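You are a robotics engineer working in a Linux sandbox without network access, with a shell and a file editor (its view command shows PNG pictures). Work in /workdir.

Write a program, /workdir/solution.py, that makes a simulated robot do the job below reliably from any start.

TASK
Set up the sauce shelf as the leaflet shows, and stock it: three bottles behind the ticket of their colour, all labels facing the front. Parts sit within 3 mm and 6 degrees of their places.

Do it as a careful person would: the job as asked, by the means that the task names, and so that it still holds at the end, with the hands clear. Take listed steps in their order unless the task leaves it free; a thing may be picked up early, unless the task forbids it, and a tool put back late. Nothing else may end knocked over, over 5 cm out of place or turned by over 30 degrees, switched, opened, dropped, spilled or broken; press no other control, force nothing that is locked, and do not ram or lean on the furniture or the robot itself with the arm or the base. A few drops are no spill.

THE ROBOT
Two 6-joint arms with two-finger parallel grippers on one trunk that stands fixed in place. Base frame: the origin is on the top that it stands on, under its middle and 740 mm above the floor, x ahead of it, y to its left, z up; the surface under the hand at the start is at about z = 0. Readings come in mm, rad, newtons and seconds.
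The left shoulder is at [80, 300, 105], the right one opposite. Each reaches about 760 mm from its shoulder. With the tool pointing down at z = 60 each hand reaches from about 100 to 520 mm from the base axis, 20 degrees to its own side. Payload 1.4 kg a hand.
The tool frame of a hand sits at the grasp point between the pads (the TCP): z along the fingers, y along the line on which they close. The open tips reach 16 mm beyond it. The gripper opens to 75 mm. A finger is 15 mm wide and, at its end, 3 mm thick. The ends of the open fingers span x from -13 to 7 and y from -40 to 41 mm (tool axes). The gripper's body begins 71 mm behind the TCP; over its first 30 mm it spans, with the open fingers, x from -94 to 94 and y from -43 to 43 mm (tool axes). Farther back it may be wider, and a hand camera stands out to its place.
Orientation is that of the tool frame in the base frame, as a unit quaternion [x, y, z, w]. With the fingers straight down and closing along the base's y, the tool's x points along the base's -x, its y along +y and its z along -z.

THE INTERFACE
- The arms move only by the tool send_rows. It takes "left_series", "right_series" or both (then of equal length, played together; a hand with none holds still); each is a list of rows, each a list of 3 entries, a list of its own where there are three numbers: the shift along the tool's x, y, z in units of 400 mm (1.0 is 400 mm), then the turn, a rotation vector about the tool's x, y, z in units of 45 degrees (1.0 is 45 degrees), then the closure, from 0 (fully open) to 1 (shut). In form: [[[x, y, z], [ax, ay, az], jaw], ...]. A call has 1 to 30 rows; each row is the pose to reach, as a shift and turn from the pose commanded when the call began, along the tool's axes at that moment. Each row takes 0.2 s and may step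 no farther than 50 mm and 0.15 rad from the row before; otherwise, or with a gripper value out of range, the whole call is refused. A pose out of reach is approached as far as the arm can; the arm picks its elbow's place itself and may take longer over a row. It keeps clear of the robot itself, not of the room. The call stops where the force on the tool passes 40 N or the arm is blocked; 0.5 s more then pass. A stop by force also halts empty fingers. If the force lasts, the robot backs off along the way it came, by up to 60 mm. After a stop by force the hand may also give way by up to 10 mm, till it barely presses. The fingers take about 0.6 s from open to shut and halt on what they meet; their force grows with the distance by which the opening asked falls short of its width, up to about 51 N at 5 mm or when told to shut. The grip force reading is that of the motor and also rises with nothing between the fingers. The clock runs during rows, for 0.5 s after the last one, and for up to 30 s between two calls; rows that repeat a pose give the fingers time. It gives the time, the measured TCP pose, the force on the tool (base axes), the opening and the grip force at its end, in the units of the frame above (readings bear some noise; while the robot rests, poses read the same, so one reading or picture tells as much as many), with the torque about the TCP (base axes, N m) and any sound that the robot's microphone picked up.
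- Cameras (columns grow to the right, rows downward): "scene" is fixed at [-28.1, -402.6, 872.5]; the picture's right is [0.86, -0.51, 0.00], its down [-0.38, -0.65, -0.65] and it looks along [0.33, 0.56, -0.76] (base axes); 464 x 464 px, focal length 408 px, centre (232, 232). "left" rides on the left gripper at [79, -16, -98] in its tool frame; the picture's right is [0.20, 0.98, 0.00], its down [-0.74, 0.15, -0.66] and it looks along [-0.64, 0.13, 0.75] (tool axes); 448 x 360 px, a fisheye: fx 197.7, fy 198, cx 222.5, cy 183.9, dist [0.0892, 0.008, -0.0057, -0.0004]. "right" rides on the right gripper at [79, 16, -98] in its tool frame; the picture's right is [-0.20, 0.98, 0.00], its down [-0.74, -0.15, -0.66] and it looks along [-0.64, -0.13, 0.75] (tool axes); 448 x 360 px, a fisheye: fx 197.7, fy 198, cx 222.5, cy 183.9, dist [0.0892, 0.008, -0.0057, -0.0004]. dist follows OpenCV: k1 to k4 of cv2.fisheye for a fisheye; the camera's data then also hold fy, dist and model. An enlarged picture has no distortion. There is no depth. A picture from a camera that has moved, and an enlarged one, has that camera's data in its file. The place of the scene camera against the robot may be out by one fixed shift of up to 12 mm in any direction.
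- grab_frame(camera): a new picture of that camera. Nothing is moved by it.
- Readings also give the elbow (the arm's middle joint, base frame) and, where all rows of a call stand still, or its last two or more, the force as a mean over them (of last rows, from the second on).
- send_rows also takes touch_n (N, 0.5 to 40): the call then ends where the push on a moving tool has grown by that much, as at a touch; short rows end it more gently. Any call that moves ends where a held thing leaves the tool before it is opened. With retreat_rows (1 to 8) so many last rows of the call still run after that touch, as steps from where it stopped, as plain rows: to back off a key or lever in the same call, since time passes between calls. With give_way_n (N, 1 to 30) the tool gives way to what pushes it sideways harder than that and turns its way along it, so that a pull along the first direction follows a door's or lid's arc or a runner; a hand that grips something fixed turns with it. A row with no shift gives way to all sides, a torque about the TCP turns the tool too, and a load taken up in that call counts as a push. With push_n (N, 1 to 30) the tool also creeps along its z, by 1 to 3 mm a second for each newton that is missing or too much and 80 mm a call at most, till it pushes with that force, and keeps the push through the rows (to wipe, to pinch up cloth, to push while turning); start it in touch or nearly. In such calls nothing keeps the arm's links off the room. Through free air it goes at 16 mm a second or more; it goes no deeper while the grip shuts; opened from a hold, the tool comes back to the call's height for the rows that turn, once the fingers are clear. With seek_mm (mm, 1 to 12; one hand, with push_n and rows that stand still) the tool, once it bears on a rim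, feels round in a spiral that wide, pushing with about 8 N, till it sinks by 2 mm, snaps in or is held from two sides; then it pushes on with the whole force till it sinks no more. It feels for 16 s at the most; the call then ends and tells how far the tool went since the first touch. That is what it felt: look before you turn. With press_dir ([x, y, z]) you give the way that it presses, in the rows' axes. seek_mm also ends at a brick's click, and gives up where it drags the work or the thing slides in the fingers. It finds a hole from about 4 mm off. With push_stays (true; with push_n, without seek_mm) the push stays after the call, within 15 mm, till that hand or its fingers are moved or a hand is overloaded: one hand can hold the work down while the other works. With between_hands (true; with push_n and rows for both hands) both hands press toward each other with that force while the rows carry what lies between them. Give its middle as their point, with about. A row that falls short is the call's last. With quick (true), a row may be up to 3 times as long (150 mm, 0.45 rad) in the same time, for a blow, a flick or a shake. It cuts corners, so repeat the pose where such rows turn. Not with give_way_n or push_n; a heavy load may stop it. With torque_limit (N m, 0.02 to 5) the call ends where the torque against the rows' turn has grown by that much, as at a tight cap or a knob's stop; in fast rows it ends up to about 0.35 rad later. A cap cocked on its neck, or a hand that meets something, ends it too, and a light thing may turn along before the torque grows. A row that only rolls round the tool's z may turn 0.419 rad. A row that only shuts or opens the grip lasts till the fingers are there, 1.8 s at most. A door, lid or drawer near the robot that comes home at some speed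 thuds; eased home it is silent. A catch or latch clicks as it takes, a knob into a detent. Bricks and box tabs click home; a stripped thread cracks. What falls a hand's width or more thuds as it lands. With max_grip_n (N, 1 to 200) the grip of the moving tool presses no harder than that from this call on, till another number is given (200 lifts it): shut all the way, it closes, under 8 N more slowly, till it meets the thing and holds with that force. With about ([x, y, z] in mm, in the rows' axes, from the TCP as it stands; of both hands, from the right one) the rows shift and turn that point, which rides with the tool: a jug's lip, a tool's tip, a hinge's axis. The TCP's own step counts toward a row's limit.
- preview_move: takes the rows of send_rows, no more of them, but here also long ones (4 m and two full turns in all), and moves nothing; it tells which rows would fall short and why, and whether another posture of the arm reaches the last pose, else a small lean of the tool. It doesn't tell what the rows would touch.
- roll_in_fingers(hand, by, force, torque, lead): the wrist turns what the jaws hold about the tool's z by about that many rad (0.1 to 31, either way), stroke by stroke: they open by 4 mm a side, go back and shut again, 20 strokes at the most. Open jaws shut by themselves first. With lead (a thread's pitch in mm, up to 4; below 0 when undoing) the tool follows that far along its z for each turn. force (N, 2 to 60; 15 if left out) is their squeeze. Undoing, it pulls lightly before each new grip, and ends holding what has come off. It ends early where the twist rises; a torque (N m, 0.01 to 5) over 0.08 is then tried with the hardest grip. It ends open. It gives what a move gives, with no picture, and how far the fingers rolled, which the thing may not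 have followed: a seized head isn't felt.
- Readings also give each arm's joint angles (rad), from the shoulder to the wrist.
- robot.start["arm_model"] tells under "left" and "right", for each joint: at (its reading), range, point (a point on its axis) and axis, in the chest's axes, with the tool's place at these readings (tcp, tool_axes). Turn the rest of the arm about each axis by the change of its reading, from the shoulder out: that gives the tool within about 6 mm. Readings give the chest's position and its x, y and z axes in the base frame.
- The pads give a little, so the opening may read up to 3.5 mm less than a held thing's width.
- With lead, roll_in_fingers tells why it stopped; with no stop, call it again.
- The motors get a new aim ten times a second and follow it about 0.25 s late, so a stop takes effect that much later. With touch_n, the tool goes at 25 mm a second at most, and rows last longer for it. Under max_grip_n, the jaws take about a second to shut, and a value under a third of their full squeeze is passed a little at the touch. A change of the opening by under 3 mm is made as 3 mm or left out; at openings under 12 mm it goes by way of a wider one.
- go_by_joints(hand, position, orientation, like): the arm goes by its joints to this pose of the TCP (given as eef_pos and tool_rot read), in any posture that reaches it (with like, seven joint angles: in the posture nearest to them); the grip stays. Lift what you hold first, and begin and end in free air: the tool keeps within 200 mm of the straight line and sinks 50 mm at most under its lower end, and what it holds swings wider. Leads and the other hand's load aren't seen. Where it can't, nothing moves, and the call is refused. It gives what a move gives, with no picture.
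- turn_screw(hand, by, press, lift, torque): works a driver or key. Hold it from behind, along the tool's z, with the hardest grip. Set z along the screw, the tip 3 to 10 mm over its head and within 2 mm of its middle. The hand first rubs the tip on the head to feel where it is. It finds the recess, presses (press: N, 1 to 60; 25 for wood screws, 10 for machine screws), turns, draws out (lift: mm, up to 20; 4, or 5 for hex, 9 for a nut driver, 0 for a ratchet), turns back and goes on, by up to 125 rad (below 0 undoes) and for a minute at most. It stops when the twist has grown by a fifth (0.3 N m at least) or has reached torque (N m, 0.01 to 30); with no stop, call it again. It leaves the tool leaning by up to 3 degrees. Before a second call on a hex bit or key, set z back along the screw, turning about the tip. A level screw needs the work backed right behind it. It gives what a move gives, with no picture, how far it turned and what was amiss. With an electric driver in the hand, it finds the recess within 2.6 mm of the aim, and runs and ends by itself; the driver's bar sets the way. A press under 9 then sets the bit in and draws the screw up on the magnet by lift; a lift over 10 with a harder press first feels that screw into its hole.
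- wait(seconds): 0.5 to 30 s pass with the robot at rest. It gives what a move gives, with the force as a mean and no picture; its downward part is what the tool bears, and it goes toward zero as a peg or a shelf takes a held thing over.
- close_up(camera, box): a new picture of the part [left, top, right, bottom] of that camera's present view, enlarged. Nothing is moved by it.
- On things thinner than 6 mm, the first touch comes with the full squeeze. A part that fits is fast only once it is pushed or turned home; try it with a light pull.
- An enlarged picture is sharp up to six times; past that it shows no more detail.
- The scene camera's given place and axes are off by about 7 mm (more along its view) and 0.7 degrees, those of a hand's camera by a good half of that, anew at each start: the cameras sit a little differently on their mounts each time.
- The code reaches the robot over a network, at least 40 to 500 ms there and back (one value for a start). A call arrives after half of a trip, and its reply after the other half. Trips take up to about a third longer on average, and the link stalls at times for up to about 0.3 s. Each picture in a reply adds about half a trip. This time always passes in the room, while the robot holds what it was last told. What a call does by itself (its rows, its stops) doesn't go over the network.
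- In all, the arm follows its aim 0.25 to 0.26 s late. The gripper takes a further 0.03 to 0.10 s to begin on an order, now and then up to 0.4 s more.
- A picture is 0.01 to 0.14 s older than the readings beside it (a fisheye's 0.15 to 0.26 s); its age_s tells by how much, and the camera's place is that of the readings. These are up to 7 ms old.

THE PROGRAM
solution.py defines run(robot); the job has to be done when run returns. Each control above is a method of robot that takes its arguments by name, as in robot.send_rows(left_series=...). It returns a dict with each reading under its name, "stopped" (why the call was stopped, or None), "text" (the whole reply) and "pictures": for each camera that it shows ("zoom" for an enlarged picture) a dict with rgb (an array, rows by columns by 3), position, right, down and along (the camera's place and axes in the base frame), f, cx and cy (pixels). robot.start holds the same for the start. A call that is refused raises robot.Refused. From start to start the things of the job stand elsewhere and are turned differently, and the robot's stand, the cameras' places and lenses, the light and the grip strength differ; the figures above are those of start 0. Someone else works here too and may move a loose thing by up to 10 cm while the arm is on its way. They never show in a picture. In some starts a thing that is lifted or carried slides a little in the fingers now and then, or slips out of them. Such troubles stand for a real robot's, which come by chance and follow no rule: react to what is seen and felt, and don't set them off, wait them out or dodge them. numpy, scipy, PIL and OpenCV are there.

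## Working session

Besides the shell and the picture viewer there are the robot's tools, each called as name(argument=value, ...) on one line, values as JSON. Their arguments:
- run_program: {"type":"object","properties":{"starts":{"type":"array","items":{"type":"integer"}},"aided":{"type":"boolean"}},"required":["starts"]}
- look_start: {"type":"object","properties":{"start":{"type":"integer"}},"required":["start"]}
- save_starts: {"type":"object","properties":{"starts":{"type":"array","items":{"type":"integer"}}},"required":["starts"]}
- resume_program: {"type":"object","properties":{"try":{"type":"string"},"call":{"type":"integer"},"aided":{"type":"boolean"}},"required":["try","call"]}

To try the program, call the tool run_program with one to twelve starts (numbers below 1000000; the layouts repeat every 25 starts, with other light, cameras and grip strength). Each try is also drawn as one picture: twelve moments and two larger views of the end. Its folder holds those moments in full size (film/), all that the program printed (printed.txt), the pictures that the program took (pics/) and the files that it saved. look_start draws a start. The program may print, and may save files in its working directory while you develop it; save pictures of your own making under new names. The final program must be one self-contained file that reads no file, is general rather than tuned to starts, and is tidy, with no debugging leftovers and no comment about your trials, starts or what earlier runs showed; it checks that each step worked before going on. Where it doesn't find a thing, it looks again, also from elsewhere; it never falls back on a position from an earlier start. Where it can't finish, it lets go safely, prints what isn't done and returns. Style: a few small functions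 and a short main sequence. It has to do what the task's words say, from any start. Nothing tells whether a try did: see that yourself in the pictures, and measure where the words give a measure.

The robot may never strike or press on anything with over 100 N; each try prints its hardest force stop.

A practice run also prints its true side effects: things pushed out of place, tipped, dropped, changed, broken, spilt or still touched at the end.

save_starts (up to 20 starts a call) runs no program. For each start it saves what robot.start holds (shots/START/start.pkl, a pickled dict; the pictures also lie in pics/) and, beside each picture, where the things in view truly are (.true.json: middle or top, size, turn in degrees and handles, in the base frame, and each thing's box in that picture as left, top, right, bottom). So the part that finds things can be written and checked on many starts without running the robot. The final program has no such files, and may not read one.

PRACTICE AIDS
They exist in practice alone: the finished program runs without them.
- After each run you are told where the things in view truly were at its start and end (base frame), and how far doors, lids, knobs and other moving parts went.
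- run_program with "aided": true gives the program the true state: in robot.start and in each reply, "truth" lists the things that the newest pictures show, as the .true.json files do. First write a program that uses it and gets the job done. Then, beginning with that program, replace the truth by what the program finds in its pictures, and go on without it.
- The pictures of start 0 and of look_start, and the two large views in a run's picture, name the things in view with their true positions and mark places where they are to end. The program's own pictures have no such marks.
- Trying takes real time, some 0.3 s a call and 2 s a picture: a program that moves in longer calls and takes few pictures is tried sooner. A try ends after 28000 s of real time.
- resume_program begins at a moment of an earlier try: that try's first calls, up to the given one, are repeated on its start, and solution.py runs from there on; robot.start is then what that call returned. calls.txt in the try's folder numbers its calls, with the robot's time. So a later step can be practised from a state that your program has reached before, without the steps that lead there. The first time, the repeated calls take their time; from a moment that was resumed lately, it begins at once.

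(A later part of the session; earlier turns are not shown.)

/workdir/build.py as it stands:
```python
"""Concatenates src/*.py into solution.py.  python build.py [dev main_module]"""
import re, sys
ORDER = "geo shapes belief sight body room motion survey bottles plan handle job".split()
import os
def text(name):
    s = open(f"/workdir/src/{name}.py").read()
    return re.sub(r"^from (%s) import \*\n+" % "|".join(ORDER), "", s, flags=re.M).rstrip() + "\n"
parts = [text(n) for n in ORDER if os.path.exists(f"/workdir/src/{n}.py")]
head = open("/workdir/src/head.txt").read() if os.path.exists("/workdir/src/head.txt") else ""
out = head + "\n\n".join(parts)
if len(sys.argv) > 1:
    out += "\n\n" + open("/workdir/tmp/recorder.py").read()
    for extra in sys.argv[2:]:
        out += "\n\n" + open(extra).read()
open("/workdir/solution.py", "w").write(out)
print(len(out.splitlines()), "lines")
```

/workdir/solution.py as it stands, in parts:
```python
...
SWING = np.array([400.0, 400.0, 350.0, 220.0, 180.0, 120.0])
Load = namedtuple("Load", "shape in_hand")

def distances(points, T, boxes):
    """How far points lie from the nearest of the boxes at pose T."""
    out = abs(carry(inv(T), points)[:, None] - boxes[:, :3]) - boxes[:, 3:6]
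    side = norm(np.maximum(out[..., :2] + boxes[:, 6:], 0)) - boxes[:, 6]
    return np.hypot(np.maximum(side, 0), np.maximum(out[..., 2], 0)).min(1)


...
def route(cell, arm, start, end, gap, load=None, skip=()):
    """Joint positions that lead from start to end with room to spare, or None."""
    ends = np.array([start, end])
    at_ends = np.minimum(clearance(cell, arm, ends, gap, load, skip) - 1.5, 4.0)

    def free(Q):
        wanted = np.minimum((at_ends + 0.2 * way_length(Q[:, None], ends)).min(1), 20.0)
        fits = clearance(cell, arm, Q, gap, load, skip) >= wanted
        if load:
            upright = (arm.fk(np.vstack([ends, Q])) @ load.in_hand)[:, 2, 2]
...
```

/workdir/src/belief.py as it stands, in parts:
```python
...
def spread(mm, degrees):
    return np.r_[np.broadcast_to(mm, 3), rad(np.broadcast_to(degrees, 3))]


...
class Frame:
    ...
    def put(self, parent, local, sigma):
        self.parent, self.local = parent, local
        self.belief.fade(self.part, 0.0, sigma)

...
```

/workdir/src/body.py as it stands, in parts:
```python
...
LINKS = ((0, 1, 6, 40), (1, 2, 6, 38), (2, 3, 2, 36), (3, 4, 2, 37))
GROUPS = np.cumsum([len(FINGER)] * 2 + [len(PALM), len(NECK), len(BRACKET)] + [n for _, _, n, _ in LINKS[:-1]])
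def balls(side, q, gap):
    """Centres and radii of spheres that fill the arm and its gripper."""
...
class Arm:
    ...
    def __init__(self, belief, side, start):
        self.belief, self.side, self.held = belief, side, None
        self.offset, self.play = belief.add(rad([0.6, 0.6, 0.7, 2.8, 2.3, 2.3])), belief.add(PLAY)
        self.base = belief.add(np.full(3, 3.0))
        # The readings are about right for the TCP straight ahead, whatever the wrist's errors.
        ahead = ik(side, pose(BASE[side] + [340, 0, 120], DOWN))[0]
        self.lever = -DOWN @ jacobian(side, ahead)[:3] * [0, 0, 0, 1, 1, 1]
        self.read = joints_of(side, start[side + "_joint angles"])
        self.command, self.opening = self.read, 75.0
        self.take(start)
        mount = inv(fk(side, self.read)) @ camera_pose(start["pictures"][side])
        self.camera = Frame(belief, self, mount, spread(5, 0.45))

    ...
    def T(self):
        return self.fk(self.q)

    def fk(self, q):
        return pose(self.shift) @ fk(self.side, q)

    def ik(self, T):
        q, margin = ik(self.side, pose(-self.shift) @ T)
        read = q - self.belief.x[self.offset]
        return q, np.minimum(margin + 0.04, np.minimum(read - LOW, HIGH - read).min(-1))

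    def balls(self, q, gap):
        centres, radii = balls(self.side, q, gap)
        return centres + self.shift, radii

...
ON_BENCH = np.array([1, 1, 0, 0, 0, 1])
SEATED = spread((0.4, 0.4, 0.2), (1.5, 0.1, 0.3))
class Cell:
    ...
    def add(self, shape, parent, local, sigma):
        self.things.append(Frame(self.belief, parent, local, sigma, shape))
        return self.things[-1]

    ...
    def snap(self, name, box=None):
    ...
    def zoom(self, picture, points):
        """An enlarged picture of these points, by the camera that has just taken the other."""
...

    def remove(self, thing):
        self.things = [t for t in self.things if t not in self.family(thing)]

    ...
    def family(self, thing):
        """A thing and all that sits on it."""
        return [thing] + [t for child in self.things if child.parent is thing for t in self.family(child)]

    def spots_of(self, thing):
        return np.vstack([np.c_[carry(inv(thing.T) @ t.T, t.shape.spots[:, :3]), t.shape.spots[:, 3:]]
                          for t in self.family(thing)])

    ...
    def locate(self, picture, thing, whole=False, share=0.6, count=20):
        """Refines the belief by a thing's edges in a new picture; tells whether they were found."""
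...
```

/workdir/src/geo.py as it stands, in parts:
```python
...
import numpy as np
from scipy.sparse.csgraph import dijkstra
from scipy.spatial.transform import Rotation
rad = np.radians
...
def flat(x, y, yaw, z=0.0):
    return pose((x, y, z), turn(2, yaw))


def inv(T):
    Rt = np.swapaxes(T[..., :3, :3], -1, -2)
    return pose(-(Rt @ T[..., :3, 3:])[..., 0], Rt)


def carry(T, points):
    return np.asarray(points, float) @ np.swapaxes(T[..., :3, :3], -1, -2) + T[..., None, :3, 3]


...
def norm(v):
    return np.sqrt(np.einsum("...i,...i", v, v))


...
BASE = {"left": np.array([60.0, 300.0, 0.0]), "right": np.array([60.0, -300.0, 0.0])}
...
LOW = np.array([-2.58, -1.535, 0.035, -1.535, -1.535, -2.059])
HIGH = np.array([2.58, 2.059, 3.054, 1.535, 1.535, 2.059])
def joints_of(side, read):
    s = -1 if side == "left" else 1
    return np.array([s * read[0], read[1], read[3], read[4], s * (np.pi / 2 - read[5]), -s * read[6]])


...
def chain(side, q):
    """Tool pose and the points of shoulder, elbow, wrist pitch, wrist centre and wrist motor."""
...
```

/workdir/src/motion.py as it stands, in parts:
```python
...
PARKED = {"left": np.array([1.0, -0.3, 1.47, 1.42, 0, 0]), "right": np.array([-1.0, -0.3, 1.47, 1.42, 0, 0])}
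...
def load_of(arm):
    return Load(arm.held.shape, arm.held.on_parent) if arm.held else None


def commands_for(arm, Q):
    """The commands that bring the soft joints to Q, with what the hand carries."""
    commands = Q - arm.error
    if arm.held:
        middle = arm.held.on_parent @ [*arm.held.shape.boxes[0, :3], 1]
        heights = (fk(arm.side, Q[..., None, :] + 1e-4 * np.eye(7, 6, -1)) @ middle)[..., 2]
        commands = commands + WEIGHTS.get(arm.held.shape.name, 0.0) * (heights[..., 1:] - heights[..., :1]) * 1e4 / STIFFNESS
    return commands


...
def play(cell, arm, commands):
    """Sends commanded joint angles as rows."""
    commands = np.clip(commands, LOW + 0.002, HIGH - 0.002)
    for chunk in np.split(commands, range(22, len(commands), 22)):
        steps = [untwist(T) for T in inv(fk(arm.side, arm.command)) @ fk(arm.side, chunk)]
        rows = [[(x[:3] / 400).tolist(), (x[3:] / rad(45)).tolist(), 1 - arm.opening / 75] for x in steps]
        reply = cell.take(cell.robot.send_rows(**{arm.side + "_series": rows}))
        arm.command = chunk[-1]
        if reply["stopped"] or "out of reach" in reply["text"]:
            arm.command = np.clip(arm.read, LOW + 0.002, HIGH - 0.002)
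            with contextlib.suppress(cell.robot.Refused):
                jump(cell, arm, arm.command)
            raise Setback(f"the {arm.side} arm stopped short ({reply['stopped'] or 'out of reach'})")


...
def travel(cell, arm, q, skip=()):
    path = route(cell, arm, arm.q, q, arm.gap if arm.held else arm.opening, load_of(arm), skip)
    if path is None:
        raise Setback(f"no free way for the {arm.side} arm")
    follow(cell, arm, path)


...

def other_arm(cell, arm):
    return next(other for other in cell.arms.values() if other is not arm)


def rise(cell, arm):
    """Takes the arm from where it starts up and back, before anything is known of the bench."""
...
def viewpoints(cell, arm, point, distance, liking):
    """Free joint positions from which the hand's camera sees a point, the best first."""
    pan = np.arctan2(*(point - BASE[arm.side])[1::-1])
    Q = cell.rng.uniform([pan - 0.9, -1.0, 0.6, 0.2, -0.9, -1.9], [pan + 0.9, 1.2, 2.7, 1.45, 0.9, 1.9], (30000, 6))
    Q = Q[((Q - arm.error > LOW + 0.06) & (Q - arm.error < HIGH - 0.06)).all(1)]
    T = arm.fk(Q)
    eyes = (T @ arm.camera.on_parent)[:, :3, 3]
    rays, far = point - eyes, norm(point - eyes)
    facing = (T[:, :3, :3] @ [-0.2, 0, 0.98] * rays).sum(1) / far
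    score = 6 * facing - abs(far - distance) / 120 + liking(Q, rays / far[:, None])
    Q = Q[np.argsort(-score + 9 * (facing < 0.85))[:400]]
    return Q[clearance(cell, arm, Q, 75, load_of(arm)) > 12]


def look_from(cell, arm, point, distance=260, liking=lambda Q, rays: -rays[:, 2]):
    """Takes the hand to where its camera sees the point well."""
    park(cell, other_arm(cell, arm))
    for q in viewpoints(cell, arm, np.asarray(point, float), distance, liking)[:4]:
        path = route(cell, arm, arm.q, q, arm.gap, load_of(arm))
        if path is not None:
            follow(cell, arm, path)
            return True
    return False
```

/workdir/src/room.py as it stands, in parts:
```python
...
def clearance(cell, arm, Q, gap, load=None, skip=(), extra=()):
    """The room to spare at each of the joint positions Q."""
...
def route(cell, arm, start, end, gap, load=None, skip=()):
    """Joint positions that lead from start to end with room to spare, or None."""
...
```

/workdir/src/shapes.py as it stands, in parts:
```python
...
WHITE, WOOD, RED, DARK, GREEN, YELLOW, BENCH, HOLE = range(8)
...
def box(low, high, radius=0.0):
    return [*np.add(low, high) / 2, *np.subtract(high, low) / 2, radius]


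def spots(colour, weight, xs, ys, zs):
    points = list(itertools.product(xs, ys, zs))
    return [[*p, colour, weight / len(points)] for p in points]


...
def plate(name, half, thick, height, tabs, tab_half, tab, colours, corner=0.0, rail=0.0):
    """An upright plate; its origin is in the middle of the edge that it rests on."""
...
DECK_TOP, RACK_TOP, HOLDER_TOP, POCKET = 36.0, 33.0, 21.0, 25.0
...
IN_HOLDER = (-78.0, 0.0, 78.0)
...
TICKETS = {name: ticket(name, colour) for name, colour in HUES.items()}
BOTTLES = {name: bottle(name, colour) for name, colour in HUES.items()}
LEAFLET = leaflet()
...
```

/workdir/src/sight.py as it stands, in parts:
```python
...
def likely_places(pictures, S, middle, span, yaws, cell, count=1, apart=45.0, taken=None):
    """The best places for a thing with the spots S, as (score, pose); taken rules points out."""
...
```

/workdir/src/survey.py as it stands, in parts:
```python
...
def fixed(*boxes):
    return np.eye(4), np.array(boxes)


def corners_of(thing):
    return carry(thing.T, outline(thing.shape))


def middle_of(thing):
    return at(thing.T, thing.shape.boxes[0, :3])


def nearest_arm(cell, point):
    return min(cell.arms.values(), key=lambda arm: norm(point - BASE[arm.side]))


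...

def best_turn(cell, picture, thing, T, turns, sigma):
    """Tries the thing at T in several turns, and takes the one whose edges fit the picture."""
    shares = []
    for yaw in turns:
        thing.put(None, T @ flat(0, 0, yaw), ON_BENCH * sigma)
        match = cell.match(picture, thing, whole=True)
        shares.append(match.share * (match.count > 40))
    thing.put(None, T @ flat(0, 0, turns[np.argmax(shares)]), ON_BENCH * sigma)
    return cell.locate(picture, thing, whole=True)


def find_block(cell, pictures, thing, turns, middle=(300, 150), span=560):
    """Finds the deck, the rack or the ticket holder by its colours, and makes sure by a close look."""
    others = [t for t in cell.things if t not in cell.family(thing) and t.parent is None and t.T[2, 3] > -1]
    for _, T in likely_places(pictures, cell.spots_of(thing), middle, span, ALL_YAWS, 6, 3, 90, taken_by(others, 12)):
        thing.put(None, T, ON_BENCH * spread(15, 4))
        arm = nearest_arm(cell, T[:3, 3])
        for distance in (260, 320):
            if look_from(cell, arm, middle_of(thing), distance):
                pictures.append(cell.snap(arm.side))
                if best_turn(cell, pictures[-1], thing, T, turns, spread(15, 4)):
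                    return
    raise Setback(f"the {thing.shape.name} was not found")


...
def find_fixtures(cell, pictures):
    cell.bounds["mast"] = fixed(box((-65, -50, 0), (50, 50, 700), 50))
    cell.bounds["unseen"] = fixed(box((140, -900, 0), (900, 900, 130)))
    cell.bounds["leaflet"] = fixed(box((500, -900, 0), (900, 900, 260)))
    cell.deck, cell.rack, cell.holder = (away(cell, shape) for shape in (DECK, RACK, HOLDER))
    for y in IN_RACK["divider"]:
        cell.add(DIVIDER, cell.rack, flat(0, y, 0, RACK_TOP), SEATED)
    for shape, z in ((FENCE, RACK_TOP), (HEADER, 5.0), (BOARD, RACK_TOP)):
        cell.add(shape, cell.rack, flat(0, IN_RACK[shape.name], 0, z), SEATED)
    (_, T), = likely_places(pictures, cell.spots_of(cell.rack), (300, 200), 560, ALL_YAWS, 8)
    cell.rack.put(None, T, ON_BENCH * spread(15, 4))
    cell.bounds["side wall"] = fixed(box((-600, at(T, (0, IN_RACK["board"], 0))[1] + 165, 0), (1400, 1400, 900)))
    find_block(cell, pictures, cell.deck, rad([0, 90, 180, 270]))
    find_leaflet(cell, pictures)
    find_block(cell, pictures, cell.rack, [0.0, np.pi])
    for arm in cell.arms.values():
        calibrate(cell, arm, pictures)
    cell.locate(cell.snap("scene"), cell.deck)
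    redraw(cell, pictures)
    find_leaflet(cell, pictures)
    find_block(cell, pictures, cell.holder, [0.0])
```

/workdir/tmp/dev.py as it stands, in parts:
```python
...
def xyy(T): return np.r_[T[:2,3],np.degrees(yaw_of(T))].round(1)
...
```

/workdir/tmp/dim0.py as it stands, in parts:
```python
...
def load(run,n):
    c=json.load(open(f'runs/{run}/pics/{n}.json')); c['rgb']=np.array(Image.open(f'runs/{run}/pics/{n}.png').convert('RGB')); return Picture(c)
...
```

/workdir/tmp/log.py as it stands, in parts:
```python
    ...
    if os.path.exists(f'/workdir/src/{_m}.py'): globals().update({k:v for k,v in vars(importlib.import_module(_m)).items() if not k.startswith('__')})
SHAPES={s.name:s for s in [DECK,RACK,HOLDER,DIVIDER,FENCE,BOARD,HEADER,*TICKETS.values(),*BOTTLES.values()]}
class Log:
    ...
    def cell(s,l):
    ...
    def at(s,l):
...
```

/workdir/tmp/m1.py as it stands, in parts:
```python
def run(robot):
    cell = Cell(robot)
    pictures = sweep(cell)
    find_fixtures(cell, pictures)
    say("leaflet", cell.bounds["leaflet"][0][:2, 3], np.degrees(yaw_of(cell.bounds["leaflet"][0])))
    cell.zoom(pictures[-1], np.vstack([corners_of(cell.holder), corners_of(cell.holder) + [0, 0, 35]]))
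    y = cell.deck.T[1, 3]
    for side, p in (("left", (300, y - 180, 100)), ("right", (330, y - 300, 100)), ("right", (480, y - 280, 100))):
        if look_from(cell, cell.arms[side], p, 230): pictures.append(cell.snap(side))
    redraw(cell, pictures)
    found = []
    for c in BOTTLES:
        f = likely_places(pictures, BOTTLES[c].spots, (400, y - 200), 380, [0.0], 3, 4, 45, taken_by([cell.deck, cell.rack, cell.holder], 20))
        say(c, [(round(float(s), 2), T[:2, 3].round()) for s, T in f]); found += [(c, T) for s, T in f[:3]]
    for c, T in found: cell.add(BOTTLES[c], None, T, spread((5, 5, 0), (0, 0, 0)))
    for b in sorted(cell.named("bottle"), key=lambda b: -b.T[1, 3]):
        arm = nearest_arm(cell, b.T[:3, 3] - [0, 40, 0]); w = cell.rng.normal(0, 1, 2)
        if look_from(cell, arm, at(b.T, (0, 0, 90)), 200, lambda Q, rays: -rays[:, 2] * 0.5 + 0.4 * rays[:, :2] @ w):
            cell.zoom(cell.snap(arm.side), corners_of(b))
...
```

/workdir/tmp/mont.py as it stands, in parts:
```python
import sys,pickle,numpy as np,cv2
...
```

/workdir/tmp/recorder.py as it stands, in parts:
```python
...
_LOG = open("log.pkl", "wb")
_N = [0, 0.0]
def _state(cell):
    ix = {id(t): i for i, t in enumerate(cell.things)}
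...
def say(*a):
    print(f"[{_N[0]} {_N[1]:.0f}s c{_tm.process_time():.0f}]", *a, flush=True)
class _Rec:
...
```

View /workdir/tmp/a.png

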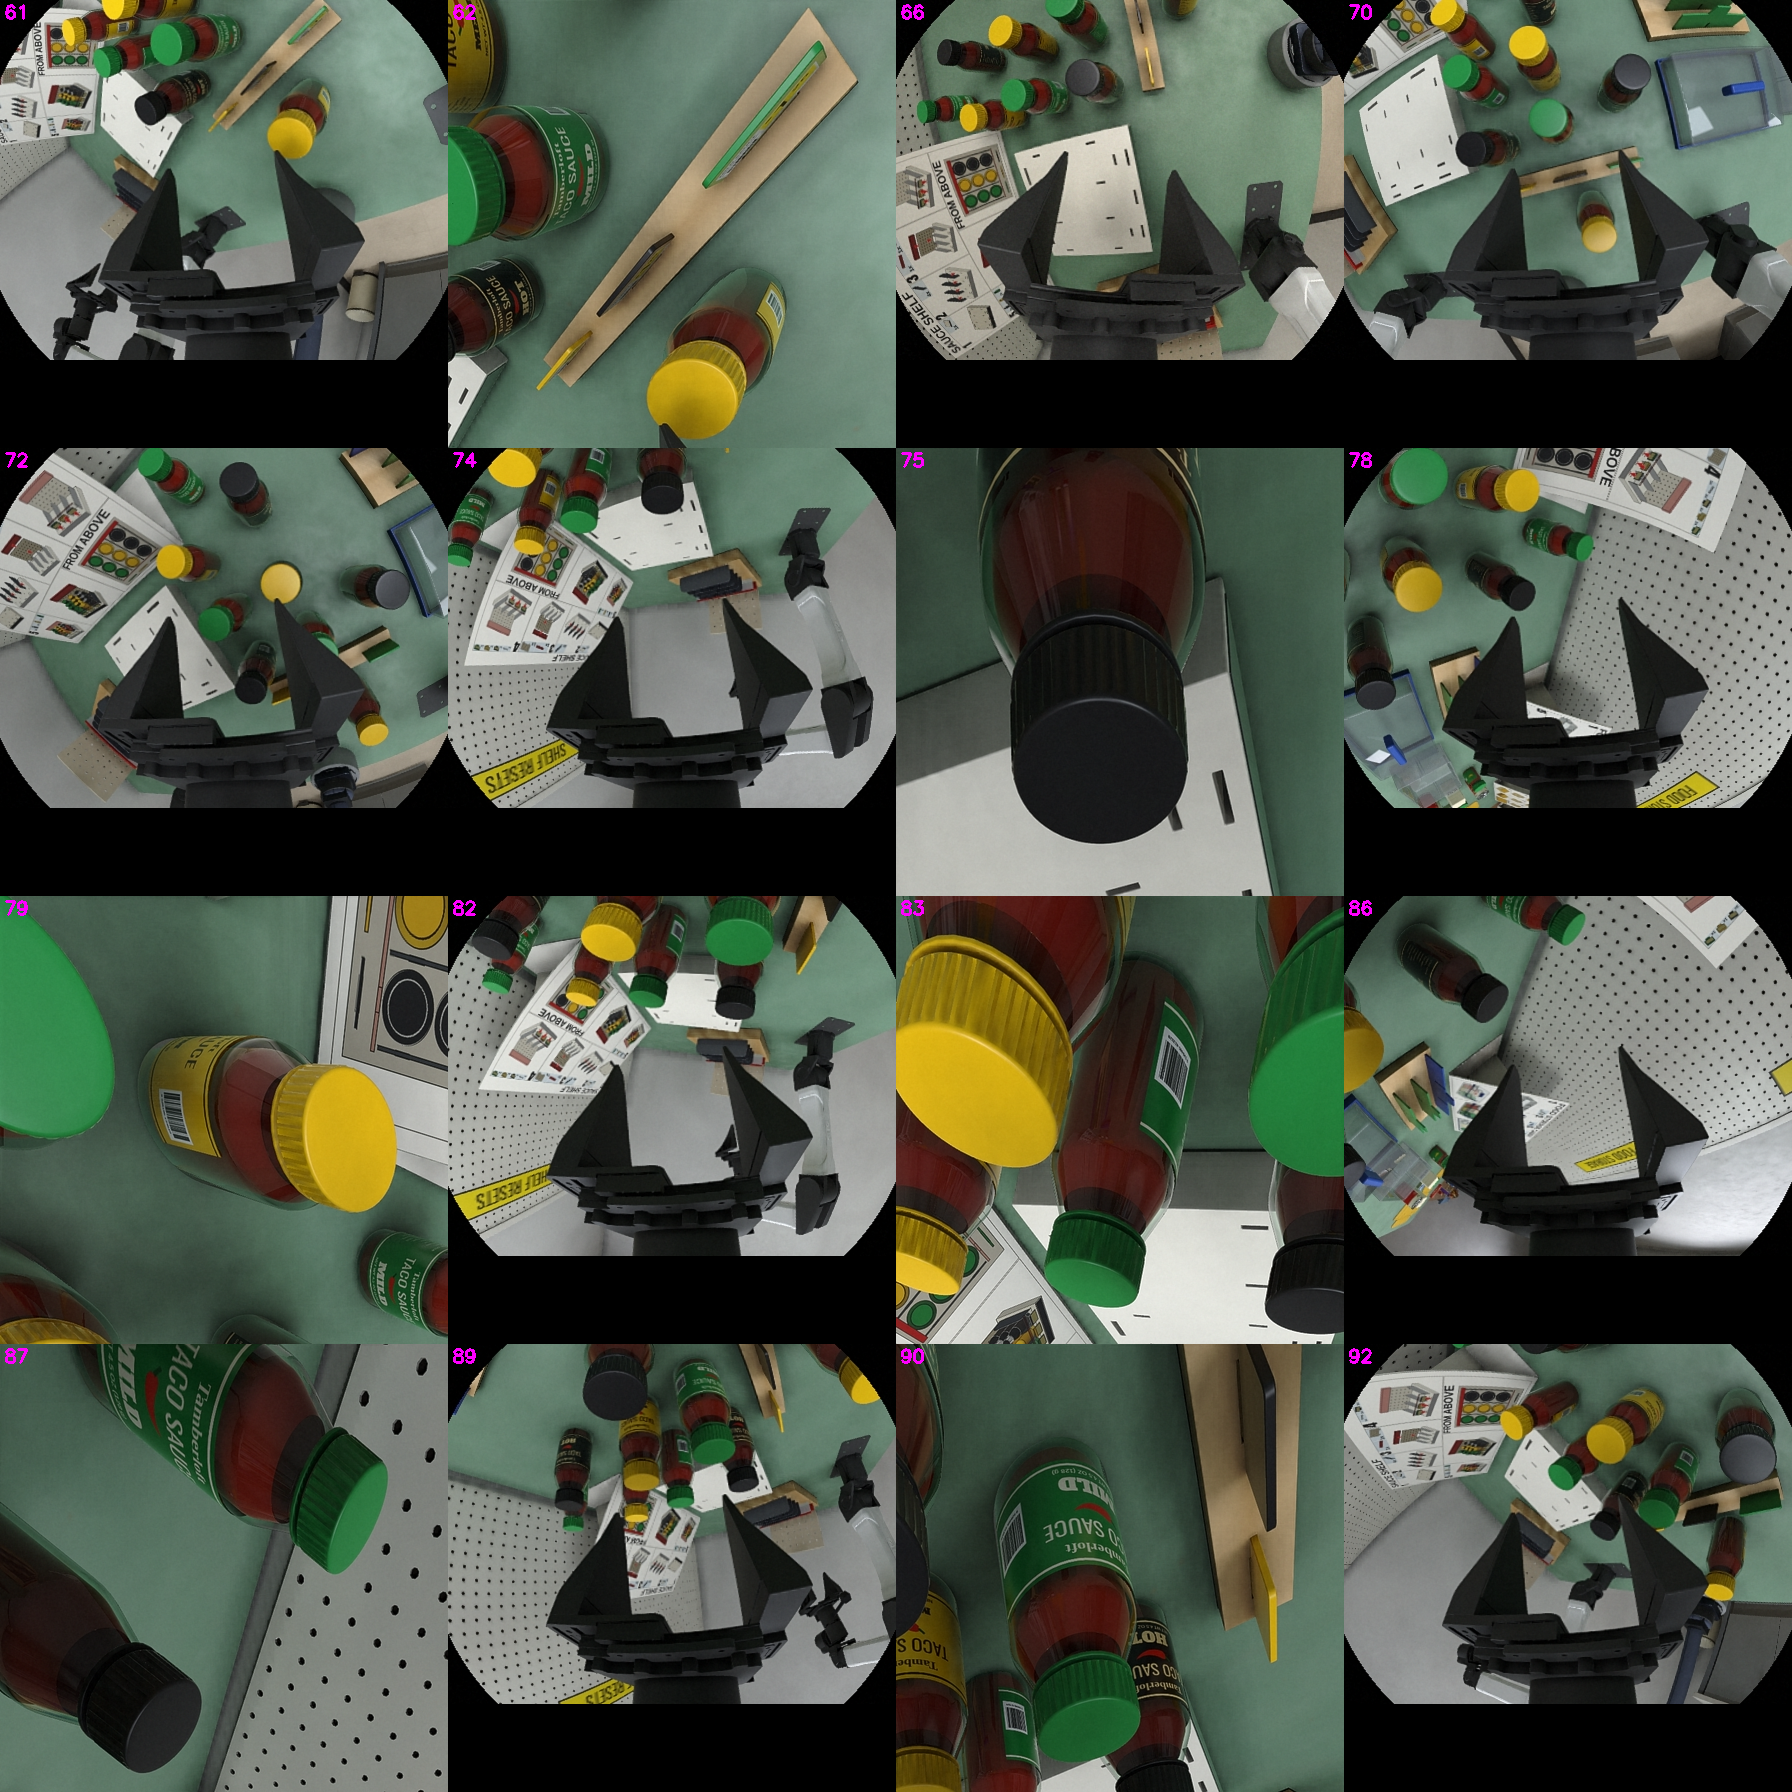

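```bash
cd /workdir && cat > tmp/d1.py <<'E'
from log import *
import cProfile,pstats
G=Log('015_start2'); c,p=G.at(44)
for a in c.arms.values(): a.read=PARKED[a.side].copy()
arm=c.arms['right']
Q=viewpoints(c,arm,middle_of(c.deck),280,lambda Q, rays: -rays[:, 2] - abs(Q[:, 4:]).sum(1)); print(len(Q),Q[:4]); print(clearance(c,arm,np.vstack([arm.q,Q[:4]]),75))
pr=cProfile.Profile(); pr.enable()
for q in Q[:3]:
    t=time.time(); r=route(c,arm,arm.q,q,75); print(None if r is None else len(r),time.time()-t)
pr.disable(); pstats.Stats(pr).sort_stats('tottime').print_stats(8)
print(clearance(c,arm,np.linspace(arm.q,Q[0],30),75))
c,p=G.at(61); print(xyy(c.holder.T))
E
python tmp/d1.py | cut -c1-170; sed -n 42,50p runs/015_start2/calls.txt
```

```text
95 [[ 1.03  0.13  1.6   0.59  0.08  0.7 ]
 [ 1.24  0.57  0.98  1.13 -0.58  0.21]
 [ 0.86  0.07  1.37  0.84  0.02 -0.21]
 [ 1.04  0.24  1.41  0.6   0.04  0.87]]
[24.1  15.32 12.83 13.75 13.03]
None 8.245605945587158
None 9.83136796951294
None 7.1296610832214355
         2940806 function calls (2923884 primitive calls) in 25.207 seconds

   Ordered by: internal time
   List reduced from 194 to 8 due to restriction <8>

   ncalls  tottime  percall  cumtime  percall filename:lineno(function)
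   206628    7.296    0.000    7.296    0.000 {method 'reduce' of 'numpy.ufunc' objects}
     2155    5.357    0.002   12.235    0.006 /workdir/src/room.py:29(room_around)
    15085    2.605    0.000    5.402    0.000 /workdir/src/room.py:17(from_segment)
    22144    0.760    0.000    0.760    0.000 {built-in method numpy._core._multiarray_umath.c_einsum}
     2155    0.633    0.000   21.290    0.010 /workdir/src/room.py:45(clearance)
        3    0.612    0.204   25.206    8.402 /workdir/src/room.py:71(route)
     6471    0.560    0.000    1.270    0.000 /workdir/src/geo.py:110(chain)


[24.1  23.38 22.61 21.8  20.96 20.09 19.2  18.31 17.42 16.54 15.69 14.87 14.09 13.36 12.69 12.1  11.59 11.16 10.83 10.61 10.5  10.51 10.64 10.89 11.29 11.81 12.48 13.29 1
[232. -74. -90.]
42 84.6 s grab_frame
43 89.1 s send_rows
44 89.5 s grab_frame
45 94.7 s send_rows
46 129.9 s send_rows
47 132.1 s send_rows
48 132.5 s grab_frame
49 136.0 s send_rows
50 136.3 s grab_frame
```

```bash
cd /workdir && grep -h -B1 -A1 STOP runs/011_*/printed.txt | head -20; cat > tmp/d2.py <<'E'
from dev import *
import glob
names=np.repeat(['f1','f2','palm','neck','cam','upper','fore','wr','motor'],np.diff([0,*GROUPS,GROUPS[-1]+2]))
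for f in glob.glob('runs/011_*/log.pkl'):
    for l in pickle.load(open(f,'rb')):
        if l['tag']=='rows' and 'out of reach' in l['r']['text']:
            q={s:joints_of(s,l['r'][s+'_joint angles']) for s in BASE}
            (a,ra),(b,rb)=[balls(s,q[s],75) for s in BASE]; d=norm(a[:,None]-b)-ra[:,None]-rb; i,j=np.unravel_index(d.argmin(),d.shape)
            print(f,q,d.min().round(),names[i],names[j],l['read'][:3,3],l['cmd'][:3,3], [x for x in l['r']['text'].split('\n') if 'reach' in x])
E
python tmp/d2.py
```

```text
STOP None ['chest position: [-0.0, -0.0, 105.1]', 'chest axes: [[1.0, 0.0, 0.0], [0.0, 1.0, 0.0], [0.0, 0.0, 1.0]]']
--
STOP None ['chest axes: [[1.0, 0.0, 0.0], [0.0, 1.0, 0.0], [0.0, 0.0, 1.0]]', 'head pan, tilt: [0.382, 1.129]']
--
STOP None ['chest position: [0.0, 0.1, 104.8]', 'chest axes: [[1.0, 0.0, 0.0], [0.0, 1.0, 0.0], [0.0, 0.0, 1.0]]']
runs/011_start15/log.pkl {'left': array([ 0.99, -0.35,  1.5 ,  1.41,  0.  , -0.01]), 'right': array([ 1.44,  0.66,  0.75,  1.28, -0.52,  1.14])} 35.0 fore motor [241.6 162.9 224.4] [227.3  174.48 227.29] ['right hand out of reach, approached as far as the arm can: row 8 (row 8: the arm would meet the other arm; short by 16.0 mm and 0.087 rad)']
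runs/011_start12/log.pkl {'left': array([ 0.98, -0.36,  1.51,  1.42,  0.01,  0.01]), 'right': array([ 1.44,  0.66,  0.76,  1.27, -0.56,  1.14])} 34.0 fore motor [244.4 163.9 226.1] [237.71 170.68 227.29] ['right hand out of reach, approached as far as the arm can: row 8 (row 8: the arm would meet the other arm; short by 10.0 mm and 0.052 rad)']
runs/011_start22/log.pkl {'left': array([ 0.99, -0.35,  1.5 ,  1.41,  0.  , -0.  ]), 'right': array([ 1.45,  0.62,  0.98,  0.95, -0.38,  1.31])} 30.0 upper motor [227.2 211.8 191.7] [223.74 212.01 199.5 ] ['right hand out of reach, approached as far as the arm can: row 5 (row 5: the arm would meet the other arm; short by 4.0 mm and 0.017 rad)']
```

```bash
cd /workdir && cat > src/room.py <<'E'
from body import *

# For each sphere of an arm: the room that it needs, and how much any further room counts.
SIZES = np.diff([0, *GROUPS, GROUPS[-1] + LINKS[-1][2]])
NEED, WORTH = np.repeat([[2, 2, 8, 10, 8, 14, 14, 12, 12], [1, 1, 1, 1, 1, 6, 2, 1, 1]], SIZES, 1)
FAR, APART = 25.0, 34.0
SWING = np.array([400.0, 400.0, 350.0, 220.0, 180.0, 120.0])
Load = namedtuple("Load", "shape in_hand")


def from_boxes(local, half, radius):
    """How far points, given from the middles of boxes, lie from them."""
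    out = abs(local) - half
    side = norm(np.maximum(out[..., :2] + radius[..., None], 0)) - radius
    return np.hypot(np.maximum(side, 0), np.maximum(out[..., 2], 0))


def distances(points, T, boxes):
    """How far points lie from the nearest of the boxes at pose T."""
    return from_boxes(carry(inv(T), points)[..., None, :] - boxes[:, :3], boxes[:, 3:6], boxes[:, 6]).min(-1)


def from_segment(points, a, b):
    along = (b - a)[..., None, :]
    points = points - a[..., None, :]
    share = np.clip((points * along).sum(-1) / (along * along).sum(-1), 0, 1)
    return norm(points - share[..., None] * along)


def outline(shape):
    points = shape.edges[:, :3]
    return points[np.unique(np.round(points / 16), axis=0, return_index=True)[1]]


def arm_boxes(arm, q):
    """An arm as an obstacle to the other one."""
    centres, radii = arm.balls(q, arm.opening)
    keep = np.r_[0:GROUPS[1]:5, GROUPS[1]:len(radii)]
    radii = radii[keep] + np.where(keep < GROUPS[1], 14, APART)
    return np.eye(4), np.c_[centres[keep], radii, radii, 0.85 * radii, radii]


class Room:
    """Tells how much room an arm has to spare in the cell as it is now."""

    def __init__(self, cell, arm, gap, load=None, skip=(), other_at=None):
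        self.arm, self.gap, self.load = arm, gap, load
        self.points = carry(load.in_hand, outline(load.shape)) if load else np.zeros((0, 3))
        other = cell.other(arm)
        solids = [(t.T, t.shape.boxes) for t in cell.things if t not in skip and t is not arm.held]
        solids += [*cell.bounds.values(), arm_boxes(other, other.q if other_at is None else other_at)]
        self.axes = np.vstack([np.tile(T[:3, :3], (len(boxes), 1, 1)) for T, boxes in solids])
        self.middle = np.vstack([carry(T, boxes[:, :3]) for T, boxes in solids])
        self.size = np.vstack([boxes[:, 3:] for _, boxes in solids])
        self.reach = (abs(self.axes) @ self.size[:, :3, None])[..., 0] + FAR

    def __call__(self, Q):
        return np.concatenate([np.zeros(0)] + [self.spare(Q[i:i + 40]) for i in range(0, len(Q), 40)])

    def spare(self, Q):
        centres, radii = self.arm.balls(Q, self.gap)
        centres = np.concatenate([centres, carry(self.arm.fk(Q), self.points)], 1)
        radii, worth = np.pad(radii + NEED, (0, len(self.points))), np.r_[WORTH, np.ones(len(self.points))]
        room = np.minimum(centres[..., 2] - radii, FAR)
        low, high = centres.min(0) - radii[:, None], centres.max(0) + radii[:, None]
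        ball, solid = (abs((low + high)[:, None] / 2 - self.middle) < (high - low)[:, None] / 2 + self.reach).all(2).nonzero()
        if len(ball):
            local = (centres[:, ball].swapaxes(0, 1) - self.middle[solid, None]) @ self.axes[solid]
            far = from_boxes(local, self.size[solid, None, :3], self.size[solid, 3:]) - radii[ball, None]
            balls_near, first = np.unique(ball, return_index=True)
            room[:, balls_near] = np.minimum(room[:, balls_near], np.minimum.reduceat(far, first).T)
        own, hand = chain(self.arm.side, Q)[1], np.r_[:GROUPS[4], len(NEED):len(radii)]
        for a, b, radius in ((own[:, 0] * [1, 1, 0], own[:, 0], 50), (own[:, 0], own[:, 1], 45)):
            room[:, hand] = np.minimum(room[:, hand], from_segment(centres[:, hand], a, b) - radii[hand] - radius)
        return (room * worth).min(1)


def way_length(a, b):
    return norm((a - b) * SWING)


def route(room, start, end, rng, efforts=(250, 700)):
    """Joint positions that lead from start to end with room to spare, or None."""
    arm, ends = room.arm, np.array([start, end])
    at_ends = np.minimum(room(ends) - 1.5, 4.0)

    def free(Q):
        fits = room(Q) >= np.minimum((at_ends + 0.15 * way_length(Q[:, None], ends)).min(1), 18.0)
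        if room.load:
            upright = (arm.fk(np.vstack([ends, Q])) @ room.load.in_hand)[:, 2, 2]
            fits &= upright[2:] > min(0.75, upright[:2].min() - 0.1)
        return fits

    def joined(a, b):
        Q = np.linspace(a, b, int(way_length(a, b) / 10) + 2)
        return free(Q[1::5]).all() and free(Q).all()

    if joined(start, end):
        return [end]
    for count in efforts:
        along = np.clip(rng.uniform(-0.5, 1.5, (count, 1)), 0, 1)
        noise = rng.normal([0, -0.7, -0.1, 0.2, 0, 0], 0.8, (count, 6)) * rng.uniform(0.04, 0.5, (count, 1))
        nodes = np.clip(start + along * (end - start) + noise, LOW + 0.06 + arm.error, HIGH - 0.06 + arm.error)
        nodes = nodes[arm.ik(arm.fk(nodes))[1] > 0.03]
        nodes = np.vstack([ends, nodes[free(nodes)][:count // 4]])
        cost, known = way_length(nodes[:, None], nodes) + 40, set()
        for _ in range(count // 2):
            before = dijkstra(csr_matrix(cost), indices=0, return_predecessors=True)[1]
            if before[1] < 0:
                break
            path = [1]
            while path[0]:
                path.insert(0, before[path[0]])
            for i, j in zip(path, path[1:]):
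                if (i, j) not in known and not joined(nodes[i], nodes[j]):
                    cost[i, j] = cost[j, i] = 0
                    for k in (i, j):
                        cost[k] *= 1.02 ** (k > 1)
                    break
                known.add((i, j))
            else:
                return list(nodes[path[1:]])
    return None
E
python - <<'E'
s=open('/workdir/src/geo.py').read()
s=s.replace("from scipy.sparse.csgraph","from scipy.sparse import csr_matrix\nfrom scipy.sparse.csgraph")
open('/workdir/src/geo.py','w').write(s)
s=open('/workdir/src/body.py').read()
s=s.replace("    def remove(self, thing):","""    def other(self, arm):
        return next(other for other in self.arms.values() if other is not arm)

    def remove(self, thing):""")
open('/workdir/src/body.py','w').write(s)
s=open('/workdir/src/motion.py').read()
s=s.replace('''def other_arm(cell, arm):
    return next(other for other in cell.arms.values() if other is not arm)


''','')
s=s.replace("other_arm(cell, arm)","cell.other(arm)")
s=s.replace("""    path = route(cell, arm, arm.q, q, arm.gap if arm.held else arm.opening, load_of(arm), skip)
""","""    path = route(room_of(cell, arm, skip), arm.q, q, cell.rng)
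""")
s=s.replace('''def commands_for(''','''def room_of(cell, arm, skip=()):
    return Room(cell, arm, max(arm.gap, arm.opening), load_of(arm), skip)


def commands_for(''')
s=s.replace("route(cell, arm, arm.q, q, arm.gap, load_of(arm))","route(room_of(cell, arm), arm.q, q, cell.rng, (250,))")
s=s.replace("Q[clearance(cell, arm, Q, 75, load_of(arm)) > 12]","Q[room_of(cell, arm)(Q) > 12]")
s=s.replace("[-0.2, 0, 0.98]","[-0.35, 0, 0.937]").replace("score = 6 * facing","score = 10 * facing").replace("facing < 0.85","facing < 0.9")
open('/workdir/src/motion.py','w').write(s)
s=open('/workdir/src/survey.py').read()
s=s.replace("other_arm(cell, arm)","cell.other(arm)").replace("box((140, -900, 0), (900, 900, 130))","box((170, -900, 0), (900, 900, 130)), box((60, -200, 0), (200, 220, 130))")
open('/workdir/src/survey.py','w').write(s)
E
cat > tmp/d1.py <<'E'
from log import *
import cProfile,pstats
G=Log('015_start2'); c,p=G.at(44)
for a in c.arms.values(): a.read=PARKED[a.side].copy()
arm=c.arms['right']; t=time.time()
Q=viewpoints(c,arm,middle_of(c.deck),280,lambda Q, rays: -rays[:, 2] - abs(Q[:, 4:]).sum(1)); print(len(Q),time.time()-t); R=Room(c,arm,75); print(R(np.vstack([arm.q,Q[:4]])))
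pr=cProfile.Profile(); pr.enable()
for q in Q[:8]:
    t=time.time(); r=route(R,arm.q,q,c.rng); print(None if r is None else len(r),time.time()-t)
pr.disable(); pstats.Stats(pr).sort_stats('tottime').print_stats(8)
E
python tmp/d1.py | cut -c1-170
```

```text
118 0.07286190986633301
[25.   17.01 25.   21.1  25.  ]
2 0.03776359558105469
2 0.025089740753173828
1 0.006323337554931641
1 0.0061817169189453125
1 0.0063211917877197266
1 0.0063478946685791016
2 0.08105254173278809
2 0.03021526336669922
         55656 function calls (55600 primitive calls) in 0.199 seconds

   Ordered by: internal time
   List reduced from 176 to 8 due to restriction <8>

   ncalls  tottime  percall  cumtime  percall filename:lineno(function)
      129    0.050    0.000    0.179    0.001 /workdir/src/room.py:60(spare)
     1413    0.029    0.000    0.029    0.000 {method 'reduce' of 'numpy.ufunc' objects}
      391    0.014    0.000    0.034    0.000 /workdir/src/geo.py:111(chain)
      258    0.011    0.000    0.026    0.000 /workdir/src/room.py:23(from_segment)
     2350    0.011    0.000    0.012    0.000 /workdir/src/geo.py:14(turn)
      129    0.008    0.000    0.011    0.000 /workdir/src/room.py:11(from_boxes)
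      129    0.007    0.000    0.026    0.000 /workdir/src/body.py:25(balls)
      522    0.005    0.000    0.005    0.000 {built-in method numpy._core._multiarray_umath.c_einsum}
```

```bash
cd /workdir && python - <<'E'
s=open('/workdir/tmp/recorder.py').read()
s=s.replace('''*a, flush=True)''','''*a, flush=True, file=_SAY)''').replace('_N = [0, 0.0]','_N = [0, 0.0]\n_SAY = open("say.txt", "w")')
open('/workdir/tmp/recorder.py','w').write(s)
s=open('/workdir/src/shapes.py').read()
s=s.replace("BOTTLES = {",'''ANY_TICKET = plate("ticket", 24, 3, 32, [0], 12, 14, spots(WOOD, -0.3, (-15, 0, 15), [0], [26]) + spots(BENCH, -0.3, (-15, 0, 15), [0], [26]))
BOTTLES = {''')
open('/workdir/src/shapes.py','w').write(s)
s=open('/workdir/src/survey.py').read()
s=s.replace('''def find_block(cell, pictures, thing, turns, middle=(300, 150), span=560):''','''def find_block(cell, pictures, thing, turns, sigma, middle=(300, 150), span=560):''')
s=s.replace("thing.put(None, T, ON_BENCH * spread(15, 4))\n        arm","thing.put(None, T, ON_BENCH * sigma)\n        arm").replace("thing, T, turns, spread(15, 4)):","thing, T, turns, sigma):")
s=s.replace("rad([0, 90, 180, 270]))","rad([0, 90, 180, 270]), spread(15, 4))").replace("[0.0, np.pi])","[0.0, np.pi], spread(15, 4))").replace("cell.holder, [0.0])","cell.holder, [0.0], spread(5, 3))")
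s=s.replace('''    (_, T), = likely_places(pictures, cell.spots_of(cell.rack)''','''    for x in IN_HOLDER:
        cell.add(ANY_TICKET, cell.holder, flat(x, 0, 0, HOLDER_TOP), SEATED)
    (_, T), = likely_places(pictures, cell.spots_of(cell.rack)''')
open('/workdir/src/survey.py','w').write(s)
s=open('/workdir/tmp/log.py').read()
s=s.replace("HEADER,*TICKETS","HEADER,ANY_TICKET,*TICKETS")
open('/workdir/tmp/log.py','w').write(s)
s=open('/workdir/tmp/m1.py').read()
s=s.replace("    y = cell.deck.T[1, 3]\n","""    n = cell.holder.T[:3, 1] * np.sign(cell.holder.T[0, 1]); arm = nearest_arm(cell, cell.holder.T[:3, 3])
    if look_from(cell, arm, middle_of(cell.holder), 240, lambda Q, rays: 2 * rays @ n):
        p = cell.snap(arm.side); cell.locate(p, cell.holder, whole=True); pictures.append(p)
        cell.zoom(p, np.vstack([corners_of(t) for t in cell.family(cell.holder)]))
    y = cell.deck.T[1, 3]
""")
s=s.replace("    for b in sorted(","    del cell.bounds['unseen']; cell.bounds['kit'] = fixed(box((170, -900, 0), (900, 900, 118)))\n    for b in sorted(")
open('/workdir/tmp/m1.py','w').write(s)
E
python build.py dev tmp/m1.py
```

```text
1273 lines
```

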